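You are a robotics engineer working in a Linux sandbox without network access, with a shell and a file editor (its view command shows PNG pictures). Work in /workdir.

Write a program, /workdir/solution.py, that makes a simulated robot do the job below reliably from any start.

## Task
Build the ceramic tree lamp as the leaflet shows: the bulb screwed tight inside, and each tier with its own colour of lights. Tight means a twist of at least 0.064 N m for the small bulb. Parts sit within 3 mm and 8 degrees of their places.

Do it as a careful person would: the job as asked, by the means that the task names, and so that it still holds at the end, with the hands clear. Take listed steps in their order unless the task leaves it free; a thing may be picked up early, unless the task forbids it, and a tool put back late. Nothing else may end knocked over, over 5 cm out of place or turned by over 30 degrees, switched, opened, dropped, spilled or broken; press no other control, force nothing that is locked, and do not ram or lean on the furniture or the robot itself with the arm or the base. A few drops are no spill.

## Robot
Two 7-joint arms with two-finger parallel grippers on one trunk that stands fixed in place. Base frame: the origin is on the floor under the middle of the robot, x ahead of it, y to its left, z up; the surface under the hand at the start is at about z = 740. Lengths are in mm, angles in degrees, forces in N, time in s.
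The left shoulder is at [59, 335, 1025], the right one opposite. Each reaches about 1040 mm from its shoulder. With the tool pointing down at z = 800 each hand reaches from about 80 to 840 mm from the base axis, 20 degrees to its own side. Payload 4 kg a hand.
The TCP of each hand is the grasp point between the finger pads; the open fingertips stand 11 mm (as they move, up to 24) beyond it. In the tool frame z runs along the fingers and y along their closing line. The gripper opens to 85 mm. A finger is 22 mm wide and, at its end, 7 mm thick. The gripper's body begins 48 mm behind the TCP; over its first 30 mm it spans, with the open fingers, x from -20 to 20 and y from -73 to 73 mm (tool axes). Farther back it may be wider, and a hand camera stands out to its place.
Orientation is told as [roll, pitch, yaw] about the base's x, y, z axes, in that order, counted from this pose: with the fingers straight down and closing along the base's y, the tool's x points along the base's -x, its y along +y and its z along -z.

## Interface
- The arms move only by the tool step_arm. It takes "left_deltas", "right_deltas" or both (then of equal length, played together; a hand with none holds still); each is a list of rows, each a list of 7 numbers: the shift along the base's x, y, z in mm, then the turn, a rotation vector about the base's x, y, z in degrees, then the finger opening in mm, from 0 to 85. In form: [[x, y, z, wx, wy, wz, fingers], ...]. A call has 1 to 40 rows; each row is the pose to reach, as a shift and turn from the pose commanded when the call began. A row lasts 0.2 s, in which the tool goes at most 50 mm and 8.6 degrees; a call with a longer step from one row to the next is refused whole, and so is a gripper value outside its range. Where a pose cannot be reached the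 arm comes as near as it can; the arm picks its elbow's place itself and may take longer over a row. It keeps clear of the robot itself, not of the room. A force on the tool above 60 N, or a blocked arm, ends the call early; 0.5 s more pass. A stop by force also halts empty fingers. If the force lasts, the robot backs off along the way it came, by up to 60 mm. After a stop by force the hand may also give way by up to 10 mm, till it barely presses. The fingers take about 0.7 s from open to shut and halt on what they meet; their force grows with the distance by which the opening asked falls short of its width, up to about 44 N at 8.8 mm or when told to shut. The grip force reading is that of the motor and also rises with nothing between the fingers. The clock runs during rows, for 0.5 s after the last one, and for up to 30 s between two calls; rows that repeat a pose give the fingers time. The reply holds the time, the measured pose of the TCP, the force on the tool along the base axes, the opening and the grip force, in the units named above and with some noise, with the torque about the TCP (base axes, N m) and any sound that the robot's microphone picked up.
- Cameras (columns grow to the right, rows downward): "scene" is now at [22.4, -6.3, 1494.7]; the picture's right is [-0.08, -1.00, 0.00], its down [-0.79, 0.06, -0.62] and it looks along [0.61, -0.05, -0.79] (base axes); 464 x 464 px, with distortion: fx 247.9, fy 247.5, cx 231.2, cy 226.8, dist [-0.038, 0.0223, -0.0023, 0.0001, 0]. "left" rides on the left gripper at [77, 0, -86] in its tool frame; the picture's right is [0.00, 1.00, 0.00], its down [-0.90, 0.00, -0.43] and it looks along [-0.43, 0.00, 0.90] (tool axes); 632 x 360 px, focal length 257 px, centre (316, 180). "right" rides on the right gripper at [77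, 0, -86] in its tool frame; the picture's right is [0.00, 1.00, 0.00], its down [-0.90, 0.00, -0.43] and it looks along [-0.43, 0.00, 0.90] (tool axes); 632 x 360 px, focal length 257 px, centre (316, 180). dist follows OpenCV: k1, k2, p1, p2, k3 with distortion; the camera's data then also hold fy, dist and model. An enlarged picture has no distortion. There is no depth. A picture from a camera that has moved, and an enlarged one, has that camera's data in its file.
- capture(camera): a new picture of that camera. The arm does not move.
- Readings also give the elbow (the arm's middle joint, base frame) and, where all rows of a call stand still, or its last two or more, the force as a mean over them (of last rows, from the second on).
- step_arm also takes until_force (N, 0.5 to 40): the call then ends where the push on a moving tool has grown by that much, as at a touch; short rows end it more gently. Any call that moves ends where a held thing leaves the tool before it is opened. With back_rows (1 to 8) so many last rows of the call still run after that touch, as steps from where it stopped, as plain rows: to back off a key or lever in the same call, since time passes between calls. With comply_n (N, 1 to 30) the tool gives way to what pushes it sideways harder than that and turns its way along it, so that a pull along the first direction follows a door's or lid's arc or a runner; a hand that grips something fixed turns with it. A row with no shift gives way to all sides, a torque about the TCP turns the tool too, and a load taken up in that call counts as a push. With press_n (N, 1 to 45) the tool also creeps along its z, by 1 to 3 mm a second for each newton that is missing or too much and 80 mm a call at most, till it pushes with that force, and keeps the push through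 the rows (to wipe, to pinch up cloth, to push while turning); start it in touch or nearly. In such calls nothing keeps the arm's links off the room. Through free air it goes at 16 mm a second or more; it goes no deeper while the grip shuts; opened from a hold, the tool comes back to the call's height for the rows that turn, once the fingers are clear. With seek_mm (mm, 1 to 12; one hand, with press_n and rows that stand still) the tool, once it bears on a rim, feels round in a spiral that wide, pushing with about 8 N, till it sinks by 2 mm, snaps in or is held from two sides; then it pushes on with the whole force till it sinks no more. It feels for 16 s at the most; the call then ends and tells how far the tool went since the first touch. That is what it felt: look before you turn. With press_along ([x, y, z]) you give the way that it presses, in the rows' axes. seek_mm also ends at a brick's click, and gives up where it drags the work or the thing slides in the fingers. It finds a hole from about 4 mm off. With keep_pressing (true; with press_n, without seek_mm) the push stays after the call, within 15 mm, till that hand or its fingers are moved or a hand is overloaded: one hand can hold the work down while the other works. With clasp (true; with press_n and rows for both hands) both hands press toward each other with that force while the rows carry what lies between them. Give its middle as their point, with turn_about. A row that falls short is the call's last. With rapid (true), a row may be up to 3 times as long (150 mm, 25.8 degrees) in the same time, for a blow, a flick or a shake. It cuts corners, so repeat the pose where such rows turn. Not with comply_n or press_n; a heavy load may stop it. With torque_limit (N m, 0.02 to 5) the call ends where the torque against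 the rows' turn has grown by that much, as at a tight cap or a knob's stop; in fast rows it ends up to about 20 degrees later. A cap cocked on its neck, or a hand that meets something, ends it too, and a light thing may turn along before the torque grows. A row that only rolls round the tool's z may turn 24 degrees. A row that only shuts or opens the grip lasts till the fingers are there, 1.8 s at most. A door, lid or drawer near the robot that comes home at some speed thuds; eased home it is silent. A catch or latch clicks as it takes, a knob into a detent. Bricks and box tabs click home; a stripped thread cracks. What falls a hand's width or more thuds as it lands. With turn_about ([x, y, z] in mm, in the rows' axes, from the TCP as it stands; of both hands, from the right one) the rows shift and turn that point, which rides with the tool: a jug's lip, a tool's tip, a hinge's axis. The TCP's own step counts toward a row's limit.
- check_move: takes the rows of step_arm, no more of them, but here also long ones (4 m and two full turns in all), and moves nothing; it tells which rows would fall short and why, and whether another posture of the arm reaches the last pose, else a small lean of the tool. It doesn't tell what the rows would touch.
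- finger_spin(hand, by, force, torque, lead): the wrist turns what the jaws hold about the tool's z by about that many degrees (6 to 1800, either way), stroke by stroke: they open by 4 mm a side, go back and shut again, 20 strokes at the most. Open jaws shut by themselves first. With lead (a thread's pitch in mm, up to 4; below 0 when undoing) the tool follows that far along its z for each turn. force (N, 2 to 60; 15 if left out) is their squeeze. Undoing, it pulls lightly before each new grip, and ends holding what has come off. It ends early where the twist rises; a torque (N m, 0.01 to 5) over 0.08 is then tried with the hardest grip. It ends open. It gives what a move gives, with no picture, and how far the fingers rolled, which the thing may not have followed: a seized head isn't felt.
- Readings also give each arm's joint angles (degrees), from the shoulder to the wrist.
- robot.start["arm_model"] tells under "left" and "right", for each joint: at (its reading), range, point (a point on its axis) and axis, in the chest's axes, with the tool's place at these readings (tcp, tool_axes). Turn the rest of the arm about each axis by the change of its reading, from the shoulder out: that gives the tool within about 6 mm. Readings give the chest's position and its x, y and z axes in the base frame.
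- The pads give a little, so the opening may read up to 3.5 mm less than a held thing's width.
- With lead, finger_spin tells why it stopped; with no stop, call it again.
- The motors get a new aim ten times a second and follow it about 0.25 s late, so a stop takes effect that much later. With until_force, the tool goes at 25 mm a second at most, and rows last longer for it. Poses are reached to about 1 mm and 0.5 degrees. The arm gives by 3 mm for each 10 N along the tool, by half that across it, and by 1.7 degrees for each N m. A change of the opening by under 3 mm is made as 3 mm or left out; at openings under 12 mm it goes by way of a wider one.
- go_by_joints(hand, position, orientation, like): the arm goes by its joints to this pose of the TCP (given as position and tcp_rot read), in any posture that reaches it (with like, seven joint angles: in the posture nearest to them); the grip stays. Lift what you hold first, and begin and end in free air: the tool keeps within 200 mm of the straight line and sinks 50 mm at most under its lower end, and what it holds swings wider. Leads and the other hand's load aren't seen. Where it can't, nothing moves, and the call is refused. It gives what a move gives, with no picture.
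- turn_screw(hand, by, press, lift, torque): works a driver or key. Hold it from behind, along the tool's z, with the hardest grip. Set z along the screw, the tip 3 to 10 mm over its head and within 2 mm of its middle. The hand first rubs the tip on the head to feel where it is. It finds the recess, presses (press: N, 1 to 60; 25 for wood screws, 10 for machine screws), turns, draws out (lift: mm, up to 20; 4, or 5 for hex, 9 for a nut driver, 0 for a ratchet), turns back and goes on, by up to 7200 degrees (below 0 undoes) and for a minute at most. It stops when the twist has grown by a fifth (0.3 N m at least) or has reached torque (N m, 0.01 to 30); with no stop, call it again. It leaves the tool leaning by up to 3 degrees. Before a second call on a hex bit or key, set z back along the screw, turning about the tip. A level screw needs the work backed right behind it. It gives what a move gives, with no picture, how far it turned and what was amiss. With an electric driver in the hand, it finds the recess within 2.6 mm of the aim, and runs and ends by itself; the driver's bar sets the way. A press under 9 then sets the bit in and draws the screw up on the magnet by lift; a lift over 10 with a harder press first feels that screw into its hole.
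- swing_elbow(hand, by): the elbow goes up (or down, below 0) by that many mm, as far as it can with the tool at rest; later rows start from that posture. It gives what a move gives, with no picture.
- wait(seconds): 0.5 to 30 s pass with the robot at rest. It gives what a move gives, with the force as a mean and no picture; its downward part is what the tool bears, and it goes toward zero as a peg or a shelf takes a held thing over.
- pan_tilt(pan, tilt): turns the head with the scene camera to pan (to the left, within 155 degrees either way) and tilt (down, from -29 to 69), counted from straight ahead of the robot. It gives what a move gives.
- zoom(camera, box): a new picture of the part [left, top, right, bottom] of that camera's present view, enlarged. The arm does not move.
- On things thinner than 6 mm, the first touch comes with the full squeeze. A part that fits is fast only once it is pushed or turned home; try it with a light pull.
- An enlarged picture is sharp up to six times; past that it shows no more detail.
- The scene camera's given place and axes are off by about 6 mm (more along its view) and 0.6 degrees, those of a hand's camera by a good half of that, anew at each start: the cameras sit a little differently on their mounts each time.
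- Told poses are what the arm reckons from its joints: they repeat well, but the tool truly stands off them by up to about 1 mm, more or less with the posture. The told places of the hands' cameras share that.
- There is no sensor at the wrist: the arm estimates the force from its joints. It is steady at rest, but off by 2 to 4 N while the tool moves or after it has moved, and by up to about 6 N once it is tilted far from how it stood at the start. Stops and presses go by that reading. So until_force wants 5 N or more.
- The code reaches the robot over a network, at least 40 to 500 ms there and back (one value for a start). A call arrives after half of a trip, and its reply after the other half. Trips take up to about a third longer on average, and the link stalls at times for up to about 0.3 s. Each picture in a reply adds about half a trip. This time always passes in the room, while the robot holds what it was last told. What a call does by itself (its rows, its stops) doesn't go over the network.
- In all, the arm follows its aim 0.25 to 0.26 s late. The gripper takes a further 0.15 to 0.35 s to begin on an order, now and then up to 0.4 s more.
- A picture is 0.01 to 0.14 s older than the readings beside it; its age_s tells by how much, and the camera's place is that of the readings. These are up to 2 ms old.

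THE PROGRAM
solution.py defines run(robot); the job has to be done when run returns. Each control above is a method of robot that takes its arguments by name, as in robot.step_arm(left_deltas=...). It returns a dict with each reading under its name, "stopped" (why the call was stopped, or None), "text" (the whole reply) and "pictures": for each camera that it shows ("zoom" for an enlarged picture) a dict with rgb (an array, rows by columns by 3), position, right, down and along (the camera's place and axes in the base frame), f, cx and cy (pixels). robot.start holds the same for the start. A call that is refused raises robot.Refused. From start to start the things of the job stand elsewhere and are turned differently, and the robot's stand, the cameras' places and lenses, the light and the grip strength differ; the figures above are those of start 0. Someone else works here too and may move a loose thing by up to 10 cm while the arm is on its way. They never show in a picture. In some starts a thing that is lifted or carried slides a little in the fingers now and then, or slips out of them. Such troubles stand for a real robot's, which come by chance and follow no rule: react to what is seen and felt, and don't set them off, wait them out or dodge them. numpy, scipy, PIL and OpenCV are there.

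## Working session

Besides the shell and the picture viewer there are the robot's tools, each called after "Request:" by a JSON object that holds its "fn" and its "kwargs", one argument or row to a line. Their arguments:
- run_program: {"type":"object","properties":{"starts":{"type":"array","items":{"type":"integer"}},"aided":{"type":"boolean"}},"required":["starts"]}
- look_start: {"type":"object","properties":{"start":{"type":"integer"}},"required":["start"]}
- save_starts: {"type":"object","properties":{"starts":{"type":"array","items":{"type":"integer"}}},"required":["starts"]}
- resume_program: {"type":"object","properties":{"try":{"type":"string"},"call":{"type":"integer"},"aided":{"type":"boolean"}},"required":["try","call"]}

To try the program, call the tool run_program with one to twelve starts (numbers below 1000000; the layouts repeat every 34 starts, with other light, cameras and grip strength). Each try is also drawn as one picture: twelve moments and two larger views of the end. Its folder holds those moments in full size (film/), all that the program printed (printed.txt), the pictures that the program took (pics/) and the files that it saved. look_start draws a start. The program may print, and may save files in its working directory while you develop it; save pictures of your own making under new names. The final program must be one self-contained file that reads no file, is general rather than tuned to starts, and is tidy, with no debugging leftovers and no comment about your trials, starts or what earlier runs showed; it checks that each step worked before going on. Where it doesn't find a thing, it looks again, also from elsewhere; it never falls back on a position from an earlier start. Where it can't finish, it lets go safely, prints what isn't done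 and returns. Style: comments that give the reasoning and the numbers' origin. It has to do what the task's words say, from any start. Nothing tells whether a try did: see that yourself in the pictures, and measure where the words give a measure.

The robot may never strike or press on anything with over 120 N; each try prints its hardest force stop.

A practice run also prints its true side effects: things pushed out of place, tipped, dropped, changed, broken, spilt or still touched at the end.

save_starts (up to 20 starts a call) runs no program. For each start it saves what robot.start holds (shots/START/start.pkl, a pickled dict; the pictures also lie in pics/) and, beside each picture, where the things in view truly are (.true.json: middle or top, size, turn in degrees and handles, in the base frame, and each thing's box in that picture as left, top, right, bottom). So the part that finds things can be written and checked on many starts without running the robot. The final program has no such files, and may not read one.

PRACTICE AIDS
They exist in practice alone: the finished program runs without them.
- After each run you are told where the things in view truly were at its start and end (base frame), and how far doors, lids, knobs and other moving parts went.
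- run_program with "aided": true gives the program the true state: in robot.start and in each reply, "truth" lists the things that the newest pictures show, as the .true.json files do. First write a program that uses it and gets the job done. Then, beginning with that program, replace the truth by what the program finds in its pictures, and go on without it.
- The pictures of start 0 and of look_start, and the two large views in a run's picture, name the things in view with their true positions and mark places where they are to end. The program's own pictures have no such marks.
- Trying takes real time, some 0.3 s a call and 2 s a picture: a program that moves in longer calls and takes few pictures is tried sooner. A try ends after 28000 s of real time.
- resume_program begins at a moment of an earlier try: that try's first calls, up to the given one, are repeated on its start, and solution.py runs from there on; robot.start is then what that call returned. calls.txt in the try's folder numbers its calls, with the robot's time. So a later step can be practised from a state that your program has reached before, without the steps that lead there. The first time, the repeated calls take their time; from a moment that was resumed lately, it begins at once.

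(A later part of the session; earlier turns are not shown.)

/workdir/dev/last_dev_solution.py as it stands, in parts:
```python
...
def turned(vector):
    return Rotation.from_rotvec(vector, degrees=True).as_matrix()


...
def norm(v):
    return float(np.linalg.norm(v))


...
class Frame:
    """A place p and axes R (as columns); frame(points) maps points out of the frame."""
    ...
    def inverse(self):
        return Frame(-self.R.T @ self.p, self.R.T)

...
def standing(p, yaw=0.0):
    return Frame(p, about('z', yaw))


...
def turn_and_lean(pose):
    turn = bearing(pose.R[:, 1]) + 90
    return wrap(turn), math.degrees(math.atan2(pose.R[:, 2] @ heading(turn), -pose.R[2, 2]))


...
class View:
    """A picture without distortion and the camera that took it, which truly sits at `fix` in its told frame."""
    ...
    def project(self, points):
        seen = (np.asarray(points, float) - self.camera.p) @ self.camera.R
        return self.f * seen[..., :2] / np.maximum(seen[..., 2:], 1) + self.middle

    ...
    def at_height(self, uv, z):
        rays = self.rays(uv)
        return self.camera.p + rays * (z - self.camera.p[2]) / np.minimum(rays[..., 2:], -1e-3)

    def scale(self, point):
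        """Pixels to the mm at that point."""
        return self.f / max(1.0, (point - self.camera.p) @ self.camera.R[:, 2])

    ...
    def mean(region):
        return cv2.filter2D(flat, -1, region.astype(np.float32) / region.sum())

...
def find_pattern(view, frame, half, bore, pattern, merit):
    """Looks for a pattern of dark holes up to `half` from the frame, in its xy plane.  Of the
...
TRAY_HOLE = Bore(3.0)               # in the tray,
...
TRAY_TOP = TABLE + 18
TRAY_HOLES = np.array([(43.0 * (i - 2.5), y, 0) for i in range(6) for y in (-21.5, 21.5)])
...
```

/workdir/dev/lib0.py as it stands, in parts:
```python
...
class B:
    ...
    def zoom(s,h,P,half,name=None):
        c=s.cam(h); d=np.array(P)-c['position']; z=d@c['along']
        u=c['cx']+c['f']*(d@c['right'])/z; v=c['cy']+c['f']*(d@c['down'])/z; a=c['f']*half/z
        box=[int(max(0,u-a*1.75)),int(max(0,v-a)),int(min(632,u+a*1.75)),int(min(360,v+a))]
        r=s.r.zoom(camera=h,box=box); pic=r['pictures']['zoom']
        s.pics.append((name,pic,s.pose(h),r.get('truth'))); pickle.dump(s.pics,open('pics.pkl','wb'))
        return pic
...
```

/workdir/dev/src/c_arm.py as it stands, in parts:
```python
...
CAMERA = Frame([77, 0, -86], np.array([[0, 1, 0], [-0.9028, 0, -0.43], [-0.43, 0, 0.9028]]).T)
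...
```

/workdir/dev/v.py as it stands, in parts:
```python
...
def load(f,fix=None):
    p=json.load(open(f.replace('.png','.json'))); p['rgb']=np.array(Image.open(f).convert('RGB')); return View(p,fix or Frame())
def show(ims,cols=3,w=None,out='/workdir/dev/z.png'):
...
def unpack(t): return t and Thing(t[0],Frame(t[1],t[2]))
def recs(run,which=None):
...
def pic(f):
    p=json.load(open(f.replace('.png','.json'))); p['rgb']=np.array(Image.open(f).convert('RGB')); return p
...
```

```bash
cd /workdir/dev/src; cat e_find.py; cat ../v.py
```

```text
# ---------------------------------------------------------------- finding things in a picture

def find_tray(view, near):
    """The tray by its twelve holes.  The wide hole for the bulb tells its ends apart."""
    def wide_hole(pose):
        hole, rim = (view.sample(view.pale, pose(TRAY_BULB_HOLE + circle(r))[None]).mean() for r in (4, 14))
        return 3 * max(0.0, 1 - hole / max(rim, 1))

    pose, holes = find_pattern(view, standing((*near[:2], TRAY_TOP)), 450, TRAY_HOLE, TRAY_HOLES, wide_hole)
    return pose if len(holes) >= 5 else None


def find_leaflet(view):
    """The leaflet's corners (foot left, foot right, top right, top left): it is the white
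    patch with the most green drawn on it, and stands on the table, leaning back."""
    white, green = view.mask('white'), view.mask('green')
    outlines, _ = cv2.findContours(white, cv2.RETR_EXTERNAL, cv2.CHAIN_APPROX_NONE)
    outlines = [o for o in outlines if cv2.contourArea(o) > 0.02 * white.size]
    if not outlines:
        return None
    points = max(outlines, key=lambda o: green[cv2.drawContours(0 * white, [o], 0, 1, cv2.FILLED) > 0].sum())
    points = np.c_[points[:, 0], np.ones(len(points))]
    sides = []
    for _ in range(4):              # the longest straight runs; other white things may touch it
        lines = np.cross(points[::10], np.roll(points, -120, 0)[::10])
        lines /= np.maximum(np.hypot(*lines[:, :2].T), 1e-9)[:, None]
        on = np.abs(lines @ points.T) < 2.5
        run = points[on[on.sum(1).argmax()], :2]
        du, dv, u, v = cv2.fitLine(run.astype(np.float32), cv2.DIST_HUBER, 0, 0.01, 0.01)[:, 0]
        line = np.array([dv, -du, du * v - dv * u])
        sides.append((line, run.mean(0)))
        points = points[np.abs(points @ line) > 8]
    (top, _), *rest, (foot, _) = sorted(sides, key=lambda side: side[1][1])
    left, right = (line for line, _ in sorted(rest, key=lambda side: side[1][0]))
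    uv = np.cross([foot, foot, top, top], [left, right, right, left])
    uv = uv[:, :2] / uv[:, 2:]
    feet = view.at_height(uv[:2], TABLE)
    along = feet[1] - feet[0]
    up = np.cross(np.cross(*view.rays(uv[[0, 3]])), np.cross(*view.rays(uv[[1, 2]])))    # where the sides meet
    normal = np.cross(along, up)
    rays = view.rays(uv)
    corners = view.camera.p + rays * ((feet[0] - view.camera.p) @ normal / (rays @ normal))[:, None]
    return corners if 200 < norm(along) < 500 and 100 < corners[2:, 2].mean() - TABLE < 450 else None


def read_colours(view, corners):
    """The colours of the lights for the large, medium and small tier.  The leaflet has a heading
    and three rows of four steps; steps 4, 6 and 8 show the new lights in their upper half."""
    def amount(colour, step):
        row, column = divmod(step - 1, 4)
        across, down = np.meshgrid(0.02 + 0.24 * (column + np.linspace(0.1, 0.98, 80)),
                                   0.105 + 0.29 * (row + np.linspace(0, 0.6, 50)))
        points = corners[3] + across[..., None] * (corners[2] - corners[3]) + down[..., None] * (corners[0] - corners[3])
        return int(view.sample(masks[colour], points).sum())

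    masks = {colour: view.mask(colour) for colour in LIGHTS}
    return max(itertools.permutations(LIGHTS), key=lambda order: sum(map(amount, order, (4, 6, 8))))


def fit_on_level(view, mask, thing):
    """Fits a part's outline by sliding and turning it on its level.  Returns the part and the overlap."""
    pose, pivot = thing.pose, thing.middle
    turns = thing.kind == 'star' or pose.tilt > 20
    pieces = thing.shape.pieces[:3] if thing.kind in TIERS else thing.shape.pieces
    if thing.kind in ('star', 'bulb', *LIGHTS) and pose.tilt < 20 and pose.p[2] > TABLE + 4:
        pieces = pieces[1:]                             # its stem or thread is in a hole

    def pose_of(x):
        R = about('z', x[2] if turns else 0)
        return Frame(pivot + (x[0], x[1], 0) + R @ (pose.p - pivot), R @ pose.R)

    pose, overlap = fit_outline(view, mask, pieces, pose_of, np.array([15.0, 15.0, 30.0][:3 if turns else 2]))
    return Thing(thing.kind, pose), overlap


def identify(view, mask, uv, kinds, tray):
    """Which of these kinds of part shows at a pixel, and how it rests on the table or the tray.
    Returns the part and how well its outline overlaps the mask."""
    def resting(kind, R, level):
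        shape = SHAPES[kind]
        foot = level - (np.vstack(shape.pieces) @ R[2]).min()
        offset = R[:, 2] * shape.height * (0.6 if kind in ('star', *LIGHTS) else 0.4 if kind in TIERS else 0.5)
        return Thing(kind, Frame(view.at_height(uv, foot + offset[2]) - offset, R))

    def trial(kind, R):
        thing = resting(kind, R, TABLE)
        over_tray = resting(kind, R, TRAY_TOP - STEM * (thing.pose.tilt < 20))
        if kind in ('star', 'bulb', *LIGHTS) and np.all(np.abs(tray.inverse()(over_tray.middle)[:2]) < (185, 40)):
            thing = over_tray
        return fit_on_level(view, mask, thing)

    upright = [trial(kind, about('z', tray.yaw + way)) for kind in kinds if kind != 'bulb'
               for way in ((0, 60, 120) if kind == 'star' else (0,))]
    thing, overlap = max(upright, key=lambda fit: fit[1], default=(None, 0.0))
    if thing and thing.kind == 'star' and norm(tray(TRAY_STAR_HOLE) - thing.pose(STEM * UP)) < 10:
        return Thing('star', standing(tray(TRAY_STAR_HOLE) - STEM * UP, thing.pose.yaw)), max(overlap, 0.7)
    if overlap < 0.85:
        fallen = [trial(kind, about('z', way) @ SHAPES[kind].fallen) for kind in kinds
                  if SHAPES[kind].fallen is not None for way in range(0, 360, 60)]
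        other, better = max(fallen, key=lambda fit: fit[1], default=(None, 0.0))
        if better > overlap + 0.08:
            return other, better
    return thing, overlap


def fit_tier(view, kind, near, within):
    """A level tier by the holes of its sockets."""
    pattern = SHAPES[kind].holes
    pose, holes = find_pattern(view, standing(near.p + pattern[0, 2] * UP), SHAPES[kind].radius + within, HOLE,
                               pattern, lambda pose: 1 - norm(pose.p - near.p) / within)
    if pose is None or norm(pose.p - near.p) > within:
        return None
    return standing(pose.p, near.yaw + wrap(pose.yaw - near.yaw, 90))


def fit_base(view, near, within):
    """The base by its dark socket or, with the bulb in that, by its rim."""
    top = find_hole(view, standing(near.p + 46 * UP), SOCKET, within)
    if top is not None:
        return turn_of_base(view, standing(top - 46 * UP, near.yaw))
    rim = fit_ring(view, standing(near.p + 20 * UP), 60.5, dark_inside=False)
    return None if rim is None else turn_of_base(view, standing(rim - 20 * UP, near.yaw))


def turn_of_base(view, near):
    """The base's pose with its turn set right, but for quarter turns, by the faint edges of its square boss."""
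    top = near.p + 46 * UP
    along, out = np.meshgrid(np.linspace(-17, 17, 35), np.arange(18, 28, 0.4))
    side = np.stack([out, along, 0 * out], -1)

    def edges(yaw):
        levels = [view.sample(view.pale, standing(top, yaw + 90 * k)(side)) for k in range(4)]
        return sum(np.abs(np.median(level[2:] - level[:-2], axis=1)).max() for level in levels)

    yaws = np.arange(-45, 45)
    scores = np.array([edges(near.yaw + yaw) for yaw in yaws])
    peak = np.maximum(scores - (scores.max() + np.median(scores)) / 2, 0)
    return standing(near.p, near.yaw + np.angle(peak @ np.exp(4j * np.radians(yaws)), deg=True) / 4)


def fit_tip(view, near, within):
    """The tip by the hole in its white cap.  Eight lobes give its turn but for 45 degrees; the square
    recess underneath lies as the square in that hole does, which has green slivers along its sides."""
    top = find_hole(view, standing(near.p + 42 * UP), CAP_HOLE, within)
    if top is None:
        return None
    ways = circle(1, count=96)

    def wave(image, middle, radii, count):
        ring = view.sample(image, middle + ways * radii[:, None, None]).mean(0)
        return np.angle(ring @ (ways[:, :2] @ (1, 1j)) ** count, deg=True) / count

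    r, g, b = view.channels
    lobes = wave((view.mask('green') == 1).astype(np.float32), top - 39 * UP, np.linspace(22, 28, 13), 8)
    square = wave((g - r) / (g + r + 30), top - 0.5 * UP, np.linspace(2.8, 3.8, 6), 4)
    return standing(top - 42 * UP, square + wrap(lobes - square, 45))


def fit_exactly(view, thing, within):
    """A part's pose by its holes or else by its edges, or None.  A light's colour is guide enough.
    Shade may hide half of the bulb from its mask, so that is looked for widely and either way round."""
    def slide(pose, along, across, turn):
        axes = about('z', bearing(pose.R[:, 2]) if pose.tilt > 20 else pose.yaw)
        return fit_by_edges(view, Thing(thing.kind, pose), axes, [(-along, along), (-across, across), *[(0, 0)] * 3, (-turn, turn)])

    if thing.kind in ('bulb', 'star'):
        pose = thing.pose
        if thing.kind == 'bulb':
            ends = (nudged(thing, np.eye(3), np.array([0, 0, 0, 0, 0, turn])) for turn in (0, 180))
            pose = max((slide(end, 15, 4.5, 8) for end in ends), key=lambda fit: fit[1])[0]
        pose, fit = slide(pose, 6, 2.4, 4)
        return pose if fit > 0.47 else None
    if thing.kind in LIGHTS:
        return None
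    if thing.kind in TIERS:
        return fit_tier(view, thing.kind, thing.pose, within)
    return (fit_base if thing.kind == 'base' else fit_tip)(view, thing.pose, within)


def shows_switch(view, side):
    """Whether the base has its black switch on this frame's x axis; None if that wall faces away."""
    def wall(angles):
        return side(np.array([[62 * heading(angle) + z * UP for angle in angles] for z in (8, 9, 10, 11)]))

    switch, beside = wall(range(-4, 4)), wall((-17, -15, -13, 11, 13, 15))
    if unit(view.camera.p - switch[0, 4]) @ side.R[:, 0] < 0.1 or not view.shows(beside).all():
        return None
    return bool(np.median(view.sample(view.pale, switch)) < 0.45 * np.median(view.sample(view.pale, beside)))


def nudged(thing, axes, x):
    """The part's pose, shifted along the axes by x[:3] and turned about them, at its grip, by x[3:]."""
    pivot, R = thing.pose(thing.shape.grip * UP), turned(axes @ x[3:])
    return Frame(pivot + axes @ x[:3] + R @ (thing.pose.p - pivot), R @ thing.pose.R)


def fit_by_holes(view, thing, axes, spread):
    """Nudges a tier or the tip, by about `spread`, onto its holes, which a picture gives to
    about 0.25.  Returns the pose and how many holes were seen."""
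    found = [(hole, find_hole(view, standing(thing.pose(hole)), thing.shape.bore, 8)) for hole in thing.shape.holes]
    found = [(hole, view.project(seen)) for hole, seen in found if seen is not None]

    def misses(x):
        pose = nudged(thing, axes, x)
        off = [(view.project(pose(hole)) - uv) / view.scale(pose(hole)) for hole, uv in found]
        return np.r_[np.ravel(off) / 0.25, x / spread]

    return nudged(thing, axes, least_squares(misses, np.zeros(6), loss='soft_l1').x), len(found)


def fit_by_edges(view, thing, axes, ranges):
    """Nudges a small part within the six ranges till its outline lies on the picture's edges: these parts
    mirror what is round them, so their colour is no exact guide.  Returns the pose and the fit, 0 to 1."""
    x = np.zeros(6)
    coarse = [np.arange(low, high + 0.01, step) for (low, high), step in zip(ranges, (0.3, 0.3, 0.3, 2, 2, 2))]
    fine = [np.linspace(-0.75, 0.75, 7) * (steps[1] - steps[0]) if len(steps) > 1 else [0] for steps in coarse]
    for steps in (coarse, fine):
        pose = nudged(thing, axes, x)
        points, normals = contour(view, Thing(thing.kind, pose).pieces, 0.7)
        seen = view.shows(points)
        if seen.sum() < 20:
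            return thing.pose, 0.0
        points, normals = pose.inverse()(points[seen]), normals[seen]
        shifts, turns = (x[i:i + 3] + np.array(list(itertools.product(*steps[i:i + 3]))) for i in (0, 3))
        fits = np.array([edge_strength(view, nudged(thing, axes, np.r_[0, 0, 0, turn])(points)
                                       + (shifts @ axes.T)[:, None], normals) for turn in turns])
        # Parts seldom turn in the fingers, so a turn has to fit plainly better.
        i, j = np.unravel_index((fits - 0.02 * np.abs(turns).sum(1, keepdims=True)).argmax(), fits.shape)
        x = np.r_[shifts[j], turns[i]]
    return nudged(thing, axes, x), float(fits[i, j])
import sys,pickle,json,glob; sys.path.insert(0,'/workdir/dev')
from PIL import Image
for _f in sorted(glob.glob('/workdir/dev/src/*.py')): exec(compile(open(_f).read(),_f,'exec'))
np.set_printoptions(precision=2,suppress=True,linewidth=200)
def load(f,fix=None):
    p=json.load(open(f.replace('.png','.json'))); p['rgb']=np.array(Image.open(f).convert('RGB')); return View(p,fix or Frame())
def show(ims,cols=3,w=None,out='/workdir/dev/z.png'):
    a=[]
    for x in ims:
        x=np.asarray(x)
        if x.dtype!=np.uint8: x=(np.clip(x,0,1)*255).astype(np.uint8) if x.max()<=1.5 else np.clip(x,0,255).astype(np.uint8)
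        x=Image.fromarray(x).convert('RGB')
        a.append(x.resize((w,int(x.height*w/x.width)),Image.LANCZOS) if w else x)
    w=max(x.width for x in a); h=max(x.height for x in a); W=Image.new('RGB',(w*min(cols,len(a)),h*((len(a)+cols-1)//cols)))
    for i,x in enumerate(a): W.paste(x,((i%cols)*w,(i//cols)*h))
    W.save(out)
def overlay(v,pieces,im=None,col=(255,0,255)):
    im=v.rgb.copy() if im is None else im
    for pc in pieces: cv2.polylines(im,[cv2.convexHull((v.project(pc)*16).astype(np.int32))],True,col,1,cv2.LINE_AA,4)
    return im
def offline(view,white=None):
    B=Bench.__new__(Bench); B.loose=[];B.tree=[];B.arms=[]; B.centre=view.at_height(view.size/2,790); view.white=white_of(view.rgb) if white is None else white; B.take_in_fixtures(view); return B
class FakeArm(Arm):
    def __init__(s,side):
        s.side=side; s.sign=1 if side=='left' else -1; s.shoulder=np.array([59.,335*s.sign,1025]); s.fix=Frame(); s.grip=40; s.load=None; s.white=1
def offline(view,white=None):
    B=Worker.__new__(Worker); B.loose=[];B.tree=[];B.arms=[FakeArm('left'),FakeArm('right')]; B.busy=None; B.centre=view.at_height(view.size/2,790); view.white=white_of(view.rgb) if white is None else white; B.take_in_fixtures(view); B.survey(view)
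    B.table=ConvexHull(np.vstack([B.leaflet[:2],*B.tray.pieces,*(t.pose.p for t in B.loose)])[:,:2]).equations; return B
def dplan(p):
    if p is None: return 'NONE'
    pl=p.goal*(p.thing.pose.inverse()*p.grasp); a=turn_and_lean(p.grasp); b=turn_and_lean(pl); return f"{p.thing.kind[:3]}:{p.arm.side[0]}{p.cost:.1f} w{p.width:.0f}+{p.spread:.0f} t{wrap(a[0]-p.arm.outward(p.grasp.p)):.0f} l{a[1]:.0f} > t{wrap(b[0]-p.arm.outward(pl.p)):.0f} l{b[1]:.0f}"
def layout(s):
    d=pickle.load(open(f'/workdir/dev/lay{s}.pkl','rb')); B=Worker.__new__(Worker); B.tree=[]; B.arms=[FakeArm('left'),FakeArm('right')]; B.busy=None
    B.loose=[Thing(k,Frame(p,R)) for k,p,R in d['loose']]; B.tray=Thing('tray',Frame(*d['tray'])); B.leaflet,B.backdrop,B.table,B.centre=d['leaflet'],d['backdrop'],d['table'],d['centre']; return B
def records(run):
    for d in pickle.load(open(f'/workdir/runs/{run}/data.pkl','rb')):
        v=View(d['view'],Frame(*d['fix']),d['white']); v.tag=d['tag']; v.hand=Frame(*d['hand']); v.opening=d['opening']
        v.load=d['load'] and Thing(d['load'][0],Frame(*d['load'][1:])); v.held=v.load and Thing(v.load.kind,v.hand*v.load.pose); v.tree=[Thing(k,Frame(p,R)) for k,p,R in d['tree']]
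        v.paint(v.hidden,v.hand(box_corners(hand_boxes(round(v.opening))[:8])),1,wider=0.012*v.f)
        yield v
def crop(v,im,pts,size=(200,300)):
    uv=v.project(pts); m=(uv.min(0)+uv.max(0))/2; s=size[1]/np.ptp(uv[:,1])
    return cv2.warpAffine(im,np.array([[s,0,size[0]/2-s*m[0]],[0,s,size[1]/2-s*m[1]]]),size)
def unpack(t): return t and Thing(t[0],Frame(t[1],t[2]))
def recs(run,which=None):
    D=pickle.load(open(f'/workdir/runs/{run}/recs.pkl','rb'))
    for d in D['recs']:
        if which is not None and d['n'] not in which and d['tag'] not in which: continue
        v=View(dict(d['view'],rgb=np.array(Image.open(f"/workdir/runs/{run}/rec/{d['n']}.jpg"))),white=d['white']); v.camera=Frame(*d['camera'])
        v.n,v.tag,v.info,v.opening,v.side,v.run=d['n'],d['tag'],d['info'],d['opening'],d['side'],run
        v.things=[unpack(t) for t in d['things']]; v.load=unpack(d['load'])
        B=Builder.__new__(Builder); B.arms=[FakeArm('left'),FakeArm('right')]; B.failures=[]; B.busy=None
        B.tree,B.loose,B.tray=[unpack(t) for t in d['tree']],[unpack(t) for t in d['loose']],unpack(d['tray'])
        for k in ('leaflet','backdrop','table','centre','colours','switch'): setattr(B,k,D[k])
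        v.B=B
        if d['hand']:
            v.hand=Frame(*d['hand']); v.paint(v.hidden,v.hand(box_corners(hand_boxes(round(v.opening))[:8])),1,wider=0.012*v.f)
            v.arm=B.busy=B.arms[d['side']=='right']; v.arm.aim=v.hand; v.arm.load=v.load; v.arm.grip=0 if v.load else v.opening; v.arm.fix=(v.hand*CAMERA).inverse()*v.camera
        yield v
def rec(*a): pass
def say(*a): print(*a)
def drawn(v,things=None):
    im=overlay(v,[p for t in (v.things if things is None else things) for p in t.pieces if (t.middle-v.camera.p)@v.camera.R[:,2]>40])
    cv2.putText(im,f'{v.run} #{v.n} {v.tag}',(4,16),0,.55,(255,255,255),2); cv2.putText(im,f'{v.run} #{v.n} {v.tag}',(4,16),0,.55,(0,0,0)); return im
def pic(f):
    p=json.load(open(f.replace('.png','.json'))); p['rgb']=np.array(Image.open(f).convert('RGB')); return p
def mosaic(run,nth=0):
    fs=sorted(glob.glob(f'/workdir/runs/{run}/pics/*.png')); i=[k for k,f in enumerate(fs) if f.endswith('scene.png')][1+nth]
    tiles=[pic(f) for f in fs[i+1:i+10]]; first,width=tiles[0],len(tiles[0]['rgb']); margin=int(.9*width)
    large=View(dict(first,rgb=np.zeros((width+2*margin,)*2+(3,),np.uint8),cx=first['cx']+margin,cy=first['cy']+margin),white=white_of(pic(fs[2])['rgb']))
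    for tile in map(View,tiles[::-1]):
        ratio=large.f/tile.f; cv2.warpAffine(tile.rgb,np.c_[ratio*np.eye(2),large.middle-ratio*tile.middle],tuple(large.size),large.rgb,borderMode=cv2.BORDER_TRANSPARENT)
    return large
```

```bash
cd /workdir; grep -v -e " gripped " -e " wide" runs/027_start357/log.txt | cut -c1-190 | sed -n 1,140p
```

```text
   21 == step base after call 6
   22   #0 over 19
calibration left [-2.8 -0.6  4.2 -0.2  0.2  0.5  1.3  1.4 -0.  -0.5] [553.   20.2 758. ] 64 0.08864008986613887
   71   #1 over 19
   71 ready (red yellow blue) (bulb) 19
   71 == step base after call 39
calibration right [-0.1  1.7 -6.9  0.1 -0.1 -0.5  1.   0.1  2.1  0.5] [553.1  19.7 760.1] 70 0.3933410118047548
  129   #2 base [647.0 -63.0 740.0] -136.79
  137 switch 133.21
  137 == step bulb after call 70
  137 stopover; direct None
  137 take bulb left 7.53 [39.2 24.0] [788.3 202.9 763.1] 59.00 16.00
  163   #4 close (0.69 True) [-1.9 -1.5 0.0] 3.48
  176 put bulb [701.2 -159.1 753.0] [-30.2 24.0]
  182   #6 hover 0.33 [-0.0 0.7 1.7] [0.0 0.0 0.0] 58.80
  190   feel [0.0 0.0 0.0] stopped in row 23 (left hand): -2.19 [-0.6 1.1 1.3] 58.80
  193 take bulb right 7.67 [-120.0 -24.0] [679.9 -195.9 769.8] 21.60 16.00
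  209   #8 close (0.83 True) [7.0 -3.4 0.0] 0.31
  221 put bulb [647.0 -63.0 777.0] [-44.6 66.1]
  231   #10 hover 0.74 [-0.3 -0.8 1.4] [-0.0 0.5 -0.0] 21.30
  231   #11 mouth None
  235   #12 hover 0.71 [0.0 0.5 0.3] [0.0 0.0 0.0] 21.30
  242   feel [0.0 0.0 0.0] stopped in row 16 (right hand) 3.86 [0.6 0.4 0.0] 21.30
  245 == step large after call 115
  286   spin [646.6 -63.5 829.4] 25.10 360.00 None
  318   spin [646.0 -62.7 828.1] 25.20 360.00 None
  344   spin [645.5 -62.3 828.1] 22.00 183.00 the twist at the wrist rose to the torque asked for
  356   spin [645.6 -62.1 828.1] 19.40 2.00 the twist at the wrist rose to the torque asked for
  362   #13 base [645.8 -62.3 740.0] -140.62
  362 == step large after call 127
  362 take large tier right 4.74 [45.1 32.0] [822.8 5.4 812.1] 40 16.00
  366   #15 close (0.91 True) [-0.6 -0.4 0.0] 0.27
  376 put large tier [645.8 -62.3 774.0] [-50.7 32.3]
  382   #17 hover 4 [0.3 0.0 2.0] [-0.1 -0.3 0.1] 39.90
  390   feel [0.0 0.0 0.0] stopped in row 15 (right hand) 2.85 [-0.6 0.4 -1.7] 39.90
  396   #18 seated 4 [-0.2 0.4 3.2] 0.22 [0.3 -0.1 0.0] 0.12
  396 == step red after call 148
  396 take red light right 0.80 [45.0 0.0] [529.8 112.1 780.2] 12.40 16.00
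  406   #20 close (0.94 False) [-0.1 -0.3 0.0] 0.00
  415 put red light [592.1 -107.0 783.0] [44.6 -0.2]
  419   #22 hover 0.86 [0.3 -0.3 -0.4] [-0.0 -1.0 0.0] 12.90
  419   #23 mouth [-1.0 -1.0 0.0]
  428   #24 deep None [0.0 -0.5 0.9] [0.8 1.9 0.2]
  433   #25 placed 0.95 0.71 [0.4 -0.1 0.0] [0.9 0.4 0.0]
  433 == step red after call 171
  433 take red light right 1.03 [-30.0 0.0] [473.3 35.3 780.2] 12.40 16.00
  440   #27 close (0.94 False) [0.1 -0.2 0.0] 0.00
  450 put red light [601.6 -8.4 783.0] [-30.1 0.0]
  453   #29 hover 0.70 [-0.0 0.3 -0.8] [0.0 0.0 0.0] 11.90
  453   #30 mouth [-1.4 1.1 0.0]
  462   #31 deep None [-0.1 0.0 1.0] [-0.8 2.1 0.4]
  467   #32 placed 0.95 0.62 [0.8 -0.5 0.0] [1.5 0.2 0.0]
  467 == step red after call 194
  467 take red light left 2.58 [-15.0 -8.0] [692.0 206.2 780.0] 12.40 16.00
  483   #34 close (0.94 False) [-0.1 -0.1 0.0] 0.00
  492 put red light [700.1 -17.9 783.0] [-164.9 -8.3]
  500   #36 hover 0.67 [0.2 -0.6 0.2] [0.0 -0.5 0.0] 12.20
  500   #37 mouth [0.5 0.3 0.0]
  509   #38 deep None [-0.6 0.6 1.4] [0.4 1.8 0.9]
  514   #39 placed 0.93 0.64 [-0.1 1.1 0.0] [-0.7 0.8 0.0]
  514 == step red after call 220
  514 take red light right 4.40 [-45.0 8.0] [582.2 18.5 788.5] 12.40 16.00
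  528 straighten left [-1.7 22.9 51.5 96.5 -12.0 89.0 18.9] [-38.1 18.2 0.0 95.2 0.2 86.9 0.9]
  536   #41 close (0.70 False) [1.2 -1.4 0.0] 0.00
  546 put red light [690.6 -116.5 783.0] [-45.2 7.9]
  551   #43 hover 0.76 [0.5 0.0 -0.9] [0.0 -1.5 -0.0] 12.90
  551   #44 mouth [-1.1 1.6 0.0]
  560   #45 deep None [0.1 0.3 0.9] [-1.1 0.2 1.9]
  565   #46 placed 0.90 0.74 [-0.1 0.5 0.0] [0.0 0.2 0.0]
  565 == step medium after call 247
  565 take medium tier right 0.08 [-15.0 0.0] [566.9 -243.8 811.8] 31 16.00
  568   #48 close (0.87 True) [-0.8 -0.6 0.0] 0.17
  578 put medium tier [646.1 -62.5 822.0] [-50.9 -0.6]
  583   #50 hover 2 [0.6 -0.3 1.5] [-0.1 -0.6 -0.0] 31.80
  590   feel [0.0 0.0 0.0] stopped in row 17 (right hand) 2.53 [-0.7 0.8 0.3] 31.80
  596   #51 seated 4 [1.1 0.4 3.1] 0.22 [1.0 0.6 0.0] -0.17
  596 == step yellow after call 268
  596 take yellow light right 0.93 [-0.0 0.0] [511.5 -357.9 780.2] 12.40 16.00
  605   #53 close (0.89 False) [-0.0 0.0 0.0] 0.00
  614 put yellow light [652.4 -10.2 831.3] [75.2 -0.3]
  621   #55 hover 0.69 [0.5 -0.2 -0.1] [-0.0 -1.5 0.0] 12.90
  621   #56 mouth [-0.1 -1.2 0.0]
  630   #57 deep None [0.7 -0.4 1.0] [-1.6 0.1 -0.1]
  635   #58 placed 0.95 0.74 [0.5 -1.1 0.0] [0.6 -0.9 0.0]
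  635 == step yellow after call 292
  635 take yellow light right 0.95 [30.0 0.0] [493.1 -154.9 780.2] 12.40 16.00
  642   #60 close (0.95 False) [-0.2 -0.1 0.0] 0.00
  652 put yellow light [641.9 -113.6 831.3] [-89.6 -0.3]
  659   #62 hover 0.74 [0.2 -0.3 0.4] [0.0 -0.5 0.0] 12.90
  659   #63 mouth [-1.7 1.8 0.0]
  668   #64 deep None [0.3 -0.7 0.7] [-0.3 0.6 -1.4]
  673   #65 placed 0.94 0.73 [0.5 -0.6 0.0] [0.5 -0.8 0.0]
  673 == step yellow after call 316
  673 take yellow light right 1.48 [-0.0 4.0] [748.2 -137.8 780.1] 12.40 16.00
  680   #67 close (0.83 False) [-0.3 0.0 0.0] 0.00
  689 put yellow light [698.9 -67.1 831.3] [0.1 3.8]
  692   #69 hover 0.80 [0.3 -0.0 -0.1] [-0.0 -1.0 -0.0] 11.90
  692   #70 mouth [-2.1 -0.6 0.0]
  701   #71 deep None [0.1 -0.7 1.2] [-0.7 1.4 0.1]
  706   #72 placed 0.93 0.71 [-0.5 -1.0 0.0] [-0.3 -1.0 0.0]
  706 == step yellow after call 339
  706 take yellow light right 7.82 [-90.0 -24.0] [761.3 -87.0 779.7] 12.40 8.00
  721   #74 close (0.89 False) [-0.1 -0.2 0.0] 0.00
  731 put yellow light [595.4 -56.6 831.3] [-179.7 -24.0]
Trying again: the right arm has no free way.
  731 TROUBLE ([762.8 -85.5 809.0] 11.90)
  734 put yellow light [492.5 -11.0 749.1] [-59.4 -24.0]
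  734 put yellow light [522.7 19.6 749.1] [-89.4 -24.0]
  743   #76 hover 0.75 [0.3 0.3 0.4] [0.0 -1.0 0.0] 11.90
  743   #77 mouth [-0.2 -0.4 0.0]
  748   feel [0.0 0.0 0.0] stopped in row 6 (right hand): 9.07 [-1.9 2.5 2.7] 11.90
  752   feel [1.7 0.0 0.0] stopped in row 10 (right hand) 8.77 [-1.6 0.5 1.1] 11.90
  756   feel [-1.7 0.0 0.0] stopped in row 5 (right hand): 8.97 [-0.7 3.1 2.3] 11.90
  760   feel [0.9 1.5 0.0] stopped in row 7 (right hand): 8.97 [-0.2 2.4 0.6] 11.90
  764   feel [-0.9 -1.5 0.0] stopped in row 7 (right hand): 8.97 [0.2 0.7 1.2] 11.90
  768   feel [-0.8 1.5 0.0] stopped in row 6 (right hand): 9.07 [-0.3 -0.1 1.5] 11.90
  772   feel [0.8 -1.5 0.0] stopped in row 8 (right hand): 8.77 [-0.9 -0.5 0.5] 11.90
  777   feel [3.4 0.0 0.0] stopped in row 9 (right hand): 8.97 [-0.6 1.9 0.3] 11.90
  781   feel [2.8 2.0 0.0] stopped in row 7 (right hand): 8.97 [-1.6 1.7 2.4] 11.90
  788   feel [1.1 3.2 0.0] stopped in row 19 (right hand) -1.83 [1.5 0.6 1.2] 11.90
  791 == step yellow after call 387
  791 take yellow light right 1.37 [30.3 0.0] [522.5 19.2 789.3] 12.40 16.00
  799   #79 close (0.87 False) [-0.0 0.0 0.0] 0.00
  808 put yellow light [595.4 -56.6 831.3] [-0.1 0.1]
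  812   #81 hover 0.43 [-0.0 -1.1 -0.1] [0.0 0.0 0.0] 12.20
  812   #82 mouth [-1.4 0.6 0.0]
  821   #83 deep None [0.2 -0.0 1.9] [-0.2 0.9 0.4]
  826   #84 placed 0.93 0.63 [-1.2 -0.3 0.0] [-0.2 -0.2 0.0]
  826 == step small after call 411
  826 take small tier right 0.10 [54.1 0.0] [375.3 -203.0 810.5] 20 16.00
  830   #86 close (0.81 True) [0.6 -1.5 0.0] 0.18
  839 put small tier [647.1 -61.9 868.0] [39.0 0.2]
  844   #88 hover 3 [0.5 -0.2 0.2] [-0.1 -0.5 0.1] 19.90
  850   feel [0.0 0.0 0.0] stopped in row 10 (right hand) 9.42 [0.7 0.5 -1.1] 19.90
  856   feel [1.7 0.0 0.0] stopped in row 14 (right hand) 1.32 [-1.9 1.4 1.5] 19.90
  862   #89 seated 4 [0.9 -0.7 1.2] 0.20 [0.8 -0.7 0.0] -0.17
  862 == step blue after call 435
  862 take blue light right 1.55 [45.0 0.0] [374.7 -50.6 780.2] 12.40 16.00
  873   #91 close (0.92 False) [-0.1 0.1 0.0] 0.00
  883 put blue light [620.1 -85.3 878.3] [44.9 0.0]
```

```bash
cd /workdir; ls runs/027_start357 | head; cut -c1-200 runs/027_start347/log.txt | sed -n 1,40p
```

```text
calls.txt
cp
film
film.png
joints.txt
log.txt
pics
printed.txt
rec
recs.pkl
   22 straighten right [-37.8 23.0 51.2 96.3 -12.5 89.0 19.1] [-73.4 18.3 0.9 95.0 -0.5 86.9 1.4]
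   22 == step base after call 7
   24   #0 over 19
calibration right [ 1.2  1.1 -6.4  0.1  0.   0.5 -1.1 -2.5  0.1 -0.5] [ 588.3 -157.7  758.1] 72 0.4350119092469122
   74   #1 over 19
   74 ready (red yellow blue) (bulb) 19
   74 == step base after call 41
   84   #2 base [689.3 -258.9 740.0] -135.28
   93 switch 134.72
   93 == step bulb after call 48
   93 make room yellow light
   93 take yellow light right 2.00 [44.6 0.0] [568.2 -281.9 781.7] 12.40 16.00
  104   #3 wide
  104   #4 close (0.95 False) [-0.3 -0.2 0.0] 0.00
  111   #5 gripped 0.65 [-0.1 0.1 0.0] [0.0 0.0 0.0] 12.80
  113 put yellow light [558.0 -157.5 747.0] [44.5 0.0]
  117   #6 hover 0.75 [0.0 0.0 -0.4] [0.0 0.0 0.0] 12.80
  117   #7 mouth [-0.7 0.0 0.0]
  124   feel [0.0 0.0 0.0] stopped in row 20 (right hand) -0.08 [0.0 -0.4 1.0] 12.80
  127 make room red light
  127 take red light right 1.17 [-0.4 0.0] [558.0 -331.6 781.7] 12.40 16.00
  136   #8 wide
  136   #9 close (0.93 False) [0.1 -0.1 0.0] 0.00
  144   #10 gripped 0.72 [-0.2 -0.2 0.0] [0.0 0.0 0.0] 12.40
  146 put red light [618.8 -157.9 747.0] [-0.4 0.1]
  150   #11 hover 0.83 [0.0 -0.2 0.5] [0.0 0.0 0.0] 12.40
  150   #12 mouth [-0.8 0.5 0.0]
  157   feel [0.0 0.0 0.0] stopped in row 17 (right hand) 0.75 [1.0 -0.3 0.8] 12.40
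  160 make room red light
  160 take red light right 1.18 [14.6 0.0] [618.0 -157.4 788.7] 12.40 16.00
  168   #13 wide
  168   #14 close (0.82 False) [0.1 -0.0 0.0] 0.00
  175   #15 gripped 0.55 [-0.5 -0.1 0.0] [0.0 0.0 0.0] 12.40
  177 put red light [618.8 -157.9 747.0] [14.5 -0.0]
  181   #16 hover 0.84 [0.2 0.5 -0.6] [-0.0 -0.5 -0.0] 12.40
  181   #17 mouth [-0.7 0.4 0.0]
  189   feel [0.0 0.0 0.0] stopped in row 20 (right hand) -0.49 [0.4 0.8 -0.2] 12.40
  192 make room red light
  192 take red light right 1.18 [14.6 0.0] [618.1 -157.5 788.7] 12.40 16.00
  200   #18 wide
```

```bash
cd /workdir; ls runs/027_start347/pics | head -40; sed -n 1,45p runs/027_start347/calls.txt | cut -c1-160; grep calibration runs/02[5-7]*/log.txt
```

```text
000_left.json
000_left.png
000_right.json
000_right.png
000_scene.json
000_scene.png
012_scene.json
012_scene.png
013_zoom.json
013_zoom.png
014_zoom.json
014_zoom.png
015_zoom.json
015_zoom.png
016_zoom.json
016_zoom.png
017_zoom.json
017_zoom.png
018_zoom.json
018_zoom.png
019_zoom.json
019_zoom.png
020_zoom.json
020_zoom.png
021_zoom.json
021_zoom.png
026_zoom.json
026_zoom.png
030_zoom.json
030_zoom.png
034_zoom.json
034_zoom.png
038_zoom.json
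038_zoom.png
043_zoom.json
043_zoom.png
047_zoom.json
047_zoom.png
050_zoom.json
050_zoom.png
1 4.3 s step_arm
2 6.2 s step_arm
3 10.1 s step_arm
4 14.5 s step_arm
5 16.4 s step_arm
6 19.2 s step_arm
7 22.4 s go_by_joints
8 23.7 s pan_tilt
9 24.0 s capture
10 24.4 s zoom
11 24.7 s zoom
12 25.1 s zoom
13 25.5 s zoom
14 25.8 s zoom
15 26.2 s zoom
16 26.6 s zoom
17 26.9 s zoom
18 27.3 s zoom
19 38.9 s step_arm
20 40.2 s step_arm
21 41.5 s wait
22 41.7 s zoom
23 45.5 s step_arm
24 46.7 s wait
25 47.0 s zoom
26 50.6 s step_arm
27 51.8 s wait
28 52.1 s zoom
29 55.6 s step_arm
30 56.9 s wait
31 57.1 s zoom
32 59.7 s step_arm
33 64.3 s swing_elbow
34 65.5 s wait
35 65.8 s zoom
36 68.6 s step_arm
37 69.8 s wait
38 70.1 s zoom
39 72.9 s step_arm
40 74.1 s wait
41 74.4 s zoom
42 83.3 s step_arm
43 84.5 s wait
44 84.8 s zoom
45 89.5 s step_arm
runs/025_start215/log.txt:calibration left [ 0.   5.9 -5.1  0.2  0.3  0.1 -3.9  2.3 -0.2  0.1] [327.4 254.2 757.8] 72 0.0944071431966606
runs/025_start219/log.txt:calibration left [ 4.9  0.6  2.3  0.1 -0.3  0.1 -3.9 -1.3 -0.4 -0.2] [588.1  55.8 757.6] 70 0.10623185338862795
runs/025_start219/log.txt:calibration right [ 1.9  2.9 -0.2  0.1 -0.   0.  -3.   0.8  1.2 -0. ] [588.8  55.  759.2] 76 0.12541010180406154
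runs/025_start230/log.txt:calibration left [ 4.2 -0.5 -5.1  0.   0.2 -0.1 -3.  -4.2  0.2  0.2] [589.6  47.9 758.2] 63 0.14250096056491815
runs/025_start230/log.txt:calibration right [ 1.2  0.2 -1.9 -0.4 -0.1 -0.2 -0.8  0.8  1.   0.2] [590.8  47.8 759. ] 70 0.16004659943806643
runs/025_start238/log.txt:calibration right [-3.4 -1.8 -5.4 -0.2 -0.3  0.2  4.5  0.2  0.7 -0.3] [588.4 -15.6 758.7] 71 0.14149627164916803
runs/025_start238/log.txt:calibration left [ 1.6  2.4 -0.   0.2 -0.4  0.3 -1.2  1.1 -0.1 -0.4] [588.2 -16.3 757.9] 73 0.09878475012492913
runs/025_start243/log.txt:calibration right [-0.6  0.4 -4.8 -0.2  0.1 -0.1  1.1  1.2  0.5  0.1] [ 552.9 -121.6  758.5] 77 0.08969234776383996
runs/025_start243/log.txt:calibration left [-2.2 -2.   3.  -0.2  0.   0.1  1.6  1.4 -0.2 -0.1] [ 552.2 -121.5  757.8] 65 0.10959775852718537
runs/025_start246/log.txt:calibration right [-0.3  1.4 -4.9 -0.1  0.2 -0.2 -0.2  0.3  1.2  0.2] [482.2 -50.9 759.2] 75 0.10472194335296958
runs/027_start219/log.txt:calibration left [ 5.   0.9  2.2  0.1 -0.3 -0.1 -3.9 -1.2 -0.2 -0. ] [588.   55.9 757.8] 70 0.11600700678920535
runs/027_start219/log.txt:calibration right [ 1.6  3.  -0.2  0.1  0.1  0.1 -2.9  0.8  1.2 -0. ] [588.7  55.  759.2] 76 0.12618561391722696
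runs/027_start230/log.txt:calibration left [ 4.  -0.5 -5.1  0.   0.2 -0.1 -2.9 -4.2  0.2  0.1] [589.6  47.9 758.2] 63 0.1448051989283533
runs/027_start230/log.txt:calibration right [ 1.1  0.3 -1.9 -0.4 -0.1 -0.1 -0.8  0.9  0.9  0.1] [590.9  47.8 758.9] 70 0.18043821363339824
runs/027_start246/log.txt:calibration right [-0.1  1.8 -4.9 -0.   0.1 -0.3 -0.2  0.3  1.3  0.3] [482.2 -50.9 759.3] 76 0.23665171901011073
runs/027_start246/log.txt:calibration left [ -1.1   0.1 -12.7   0.1  -0.4   0.2   3.2  -1.8  -0.   -0.4] [482.4 -51.  758. ] 61 0.07993645450121782
runs/027_start344/log.txt:calibration right [ 3.4 -1.3 -2.6  0.3 -0.2 -0.1 -0.5 -4.   0.8  0. ] [481.6 -51.9 758.8] 82 0.19160703975288898
runs/027_start346/log.txt:calibration left [ 2.5  0.8  3.  -0.1 -0.2  0.1 -2.3  0.6 -0.2 -0.1] [553.1  20.1 757.8] 69 0.11799534433000372
runs/027_start346/log.txt:calibration right [ 3.2 -7.3 -1.4  0.  -0.2  0.   2.2 -7.4  0.3 -0.1] [553.   20.6 758.3] 74 0.1868524402691155
runs/027_start347/log.txt:calibration right [ 1.2  1.1 -6.4  0.1  0.   0.5 -1.1 -2.5  0.1 -0.5] [ 588.3 -157.7  758.1] 72 0.4350119092469122
runs/027_start350/log.txt:calibration left [ 1.2  1.4  1.8  0.1  0.2 -0.2 -2.8  0.5  0.1  0.2] [482.7  19.7 758.1] 67 0.05553627612255621
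runs/027_start350/log.txt:calibration right [ 3.3 -0.9 -5.  -0.1 -0.3  0.  -0.3 -2.6  0.4 -0.1] [482.2  20.1 758.4] 75 0.1095456885581666
runs/027_start352/log.txt:calibration left [ 0.  -0.9  3.1 -0.2 -0.1 -0.  -1.   0.1  0.2  0. ] [552.3  20.  758.2] 71 0.09798538930966516
runs/027_start352/log.txt:calibration right [-0.4  0.5 -2.9  0.1 -0.3 -0.2  1.6  0.5  0.1  0.1] [552.2  19.6 758.1] 76 0.12835359347243455
runs/027_start353/log.txt:calibration right [-0.2  0.8 11.2  0.1 -0.2  0.1 -3.8  0.9  0.7 -0.1] [ 552.7 -121.3  758.7] 51 0.11980535192143425
runs/027_start354/log.txt:calibration left [ 2.7  4.3 -1.6  0.3 -0.1  0.2 -3.   1.2 -0.4 -0.2] [552.8  20.3 757.6] 63 0.11524054341621073
runs/027_start354/log.txt:calibration right [-0.5 -0.2 -3.1  0.3  0.1 -0.1  1.6 -1.3  0.5  0.1] [552.7  19.8 758.5] 70 0.09324107166986673
runs/027_start356/log.txt:calibration right [-1.2 -0.7  1.   0.2  0.  -0.1  1.6 -0.2  0.5  0.1] [518.4 -86.5 758.5] 82 0.11774895805000835
runs/027_start356/log.txt:calibration left [-2.5 -0.3  1.8  0.3  0.1  0.3  1.8  0.7 -0.1 -0.2] [518.2 -86.3 757.9] 74 0.10257844105119149
runs/027_start357/log.txt:calibration left [-2.8 -0.6  4.2 -0.2  0.2  0.5  1.3  1.4 -0.  -0.5] [553.   20.2 758. ] 64 0.08864008986613887
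runs/027_start357/log.txt:calibration right [-0.1  1.7 -6.9  0.1 -0.1 -0.5  1.   0.1  2.1  0.5] [553.1  19.7 760.1] 70 0.3933410118047548
```

```bash
cd /workdir/dev; cat > t50.py <<'E'
from v import *
import sys
run=sys.argv[1]; nth=int(sys.argv[2])
D=pickle.load(open(f'/workdir/runs/{run}/recs.pkl','rb')); tray=unpack(D['recs'][1]['tray'])
fs=sorted(glob.glob(f'/workdir/runs/{run}/pics/*zoom.png'))
vs=[View(pic(f)) for f in fs[:45]]
vs=[(f,v) for f,v in zip(fs,vs) if v.told.p[2]<1300][7*nth:7*nth+7]
rough=tray.pose; S=[]
for f,view in vs:
    seen,holes=find_pattern(view,rough,170,TRAY_HOLE,TRAY_HOLES,lambda t:1-norm(t.p-rough.p)/20-norm(t.R-rough.R)*5)
    S+=[(view,k,view.project(h)) for k,h in holes.items()]
def misses(x):
    fix,tr=Frame(x[:3],turned(x[3:6])),standing(rough.p+x[6:9],rough.yaw+x[9])
    for view,_,_ in S: view.camera=view.told*fix
    off=[(view.project(tr(TRAY_HOLES[k]))-uv)/view.scale(tr.p) for view,k,uv in S]
    return np.r_[np.ravel(off)/.5,x[:6]/(3,3,5,.4,.4,.4),(tr.p[2]-TRAY_TOP)/.4]
x=least_squares(misses,np.zeros(10),loss='soft_l1').x; print(x,np.std(misses(x)[:-7])*.5)
tr=standing(rough.p+x[6:9],rough.yaw+x[9])
for f,view in vs:
    e=np.array([view.at_height(uv,tr.p[2])-tr(TRAY_HOLES[k]) for v,k,uv in S if v is view])
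    hand=view.told*CAMERA.inverse()
    print(f[-12:],len(e),e.mean(0)[:2],e.std(0)[:2],hand.p,np.array(turn_and_lean(hand)), view.f)
show([v.rgb for f,v in vs],4,420)
E
python3 t50.py 027_start357 1; python3 t50.py 027_start347 0; sed -n 1,25p ../runs/027_start347/joints.txt
```

```text
[-0.11  1.67 -6.87  0.11 -0.1  -0.51  0.1  -0.46  2.1   0.32] 0.3934937783993031
055_zoom.png 11 [-0.04  0.11] [0.31 0.27] [512.45  75.59 855.43] [-54.06  14.87] 464.1
059_zoom.png 11 [-0.25 -0.16] [0.08 0.08] [512.85 -46.44 920.91] [-84.15 -20.11] 549.6
063_zoom.png 10 [0.92 0.2 ] [0.41 0.14] [393.01 -34.63 872.22] [ 5.61 34.9 ] 498.9
067_zoom.png 8 [-0.03  0.18] [0.06 0.08] [542.01  -4.1  834.31] [ 65.81 -20.11] 391.4
072_zoom.png 8 [-0.59 -0.64] [0.07 0.13] [ 462.57 -130.07  871.6 ] [65.64 34.94] 486.9
076_zoom.png 11 [-0.23 -0.16] [0.12 0.09] [ 579.89 -118.51  871.44] [125.62  34.75] 580.9
079_zoom.png 11 [0.48 0.21] [0.21 0.11] [573.36  71.82 920.75] [155.78 -19.78] 503.6
[ 1.24  1.08 -6.38  0.11  0.02  0.5  -0.12  0.02  0.16  0.01] 0.43359226902561765
026_zoom.png 11 [0.24 0.38] [0.24 0.34] [ 542.08 -111.69  855.83] [-41.66  14.64] 463.3
030_zoom.png 11 [-0.32 -0.01] [0.15 0.07] [ 545.4  -221.49  919.67] [-101.41  -19.74] 470.0
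034_zoom.png 11 [ 0.07 -0.58] [0.39 0.17] [ 575.11 -202.85  920.18] [-11.44 -20.37] 521.4
038_zoom.png 8 [-0.27 -0.66] [0.35 0.49] [ 576.89 -175.8   834.38] [ 48.86 -20.31] 388.8
043_zoom.png 9 [-0.07  0.81] [0.1  0.19] [ 472.14 -286.9   871.75] [48.67 34.76] 492.8
047_zoom.png 11 [-0.6  -0.53] [0.1  0.14] [ 587.85 -310.68  871.7 ] [108.43  34.95] 587.5
050_zoom.png 11 [0.41 0.25] [0.12 0.16] [618.3  -98.05 920.62] [138.69 -19.88] 524.7
1 step_arm left [29.9, 41.8, -13.9, 39.9, 9.4, 98.7, 40.1] [543.6, -5.2, 1079.9]
2 step_arm left [32.1, 41.6, -7.7, 39.7, 5.3, 98.8, 8.4] [543.8, -5.2, 1080.0]
3 step_arm left [-15.0, 17.9, 17.6, 96.1, -3.7, 86.8, 6.5] [334.9, 476.2, 1010.0]
4 step_arm right [9.7, 13.3, 37.0, 84.0, -8.3, 85.1, -43.5] [443.6, -456.0, 1097.0]
5 step_arm right [5.1, 13.0, 30.8, 83.8, -6.9, 85.0, -8.9] [444.0, -455.5, 1096.5]
6 step_arm right [-37.8, 23.0, 51.2, 96.3, -12.5, 89.0, 19.1] [149.5, -631.5, 1009.7]
7 go_by_joints right [-73.4, 18.3, 0.9, 95.0, -0.5, 86.9, 1.4] [149.1, -631.4, 1009.5]
19 step_arm right [9.0, 30.5, -19.0, 101.9, 24.9, 48.9, -88.2] [500.2, -200.6, 880.1]
20 step_arm right [23.4, 39.8, -14.8, 90.5, 31.0, 51.8, -96.1] [542.5, -111.5, 854.8]
23 step_arm right [-13.5, 31.7, -21.3, 94.6, -10.4, 50.7, -99.7] [545.9, -221.6, 918.9]
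26 step_arm right [-3.7, 55.1, -35.4, 53.6, 17.1, 95.0, -35.6] [575.3, -202.6, 918.9]
29 step_arm right [6.4, 61.9, -39.2, 58.6, 39.0, 90.2, 6.8] [577.3, -175.6, 833.4]
32 step_arm right [-60.8, 42.6, -64.3, 128.9, 43.6, 11.7, 18.0] [472.3, -285.8, 871.5]
33 swing_elbow right [-46.2, 30.4, -39.0, 129.3, -53.4, 14.9, 113.4] [472.6, -286.4, 870.8]
36 step_arm right [-25.7, 54.7, -24.5, 67.8, -11.2, 77.0, 120.8] [588.4, -310.3, 870.5]
39 step_arm right [27.0, 41.9, -9.3, 72.7, 28.7, 63.1, 92.3] [619.0, -98.9, 920.1]
42 step_arm right [-3.3, 69.8, -18.6, 22.5, 11.4, 94.0, 134.7] [735.9, -300.8, 860.3]
45 step_arm right [-13.1, 19.3, 11.6, 103.2, 1.6, 63.7, 39.4] [395.8, -493.1, 947.1]
46 step_arm right [-43.4, 21.1, 41.6, 95.7, -9.4, 88.4, 14.5] [150.6, -631.7, 1010.8]
49 step_arm right [3.9, 40.4, -2.3, 90.1, 2.3, 49.5, 37.4] [568.9, -282.2, 831.8]
50 step_arm right [3.9, 40.8, -2.3, 90.5, 2.2, 48.7, 37.4] [568.8, -282.1, 827.3]
54 step_arm right [3.8, 41.5, -2.3, 91.3, 2.3, 47.3, 37.3] [567.2, -282.7, 817.8]
55 step_arm right [3.9, 45.0, -2.2, 92.5, 2.5, 42.5, 37.1] [567.6, -282.1, 781.4]
56 step_arm right [3.9, 44.9, -2.2, 92.5, 2.5, 42.5, 37.1] [567.7, -282.0, 781.7]
59 step_arm right [3.7, 41.9, -2.5, 91.5, 2.5, 46.5, 37.2] [567.6, -282.3, 812.6]
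```

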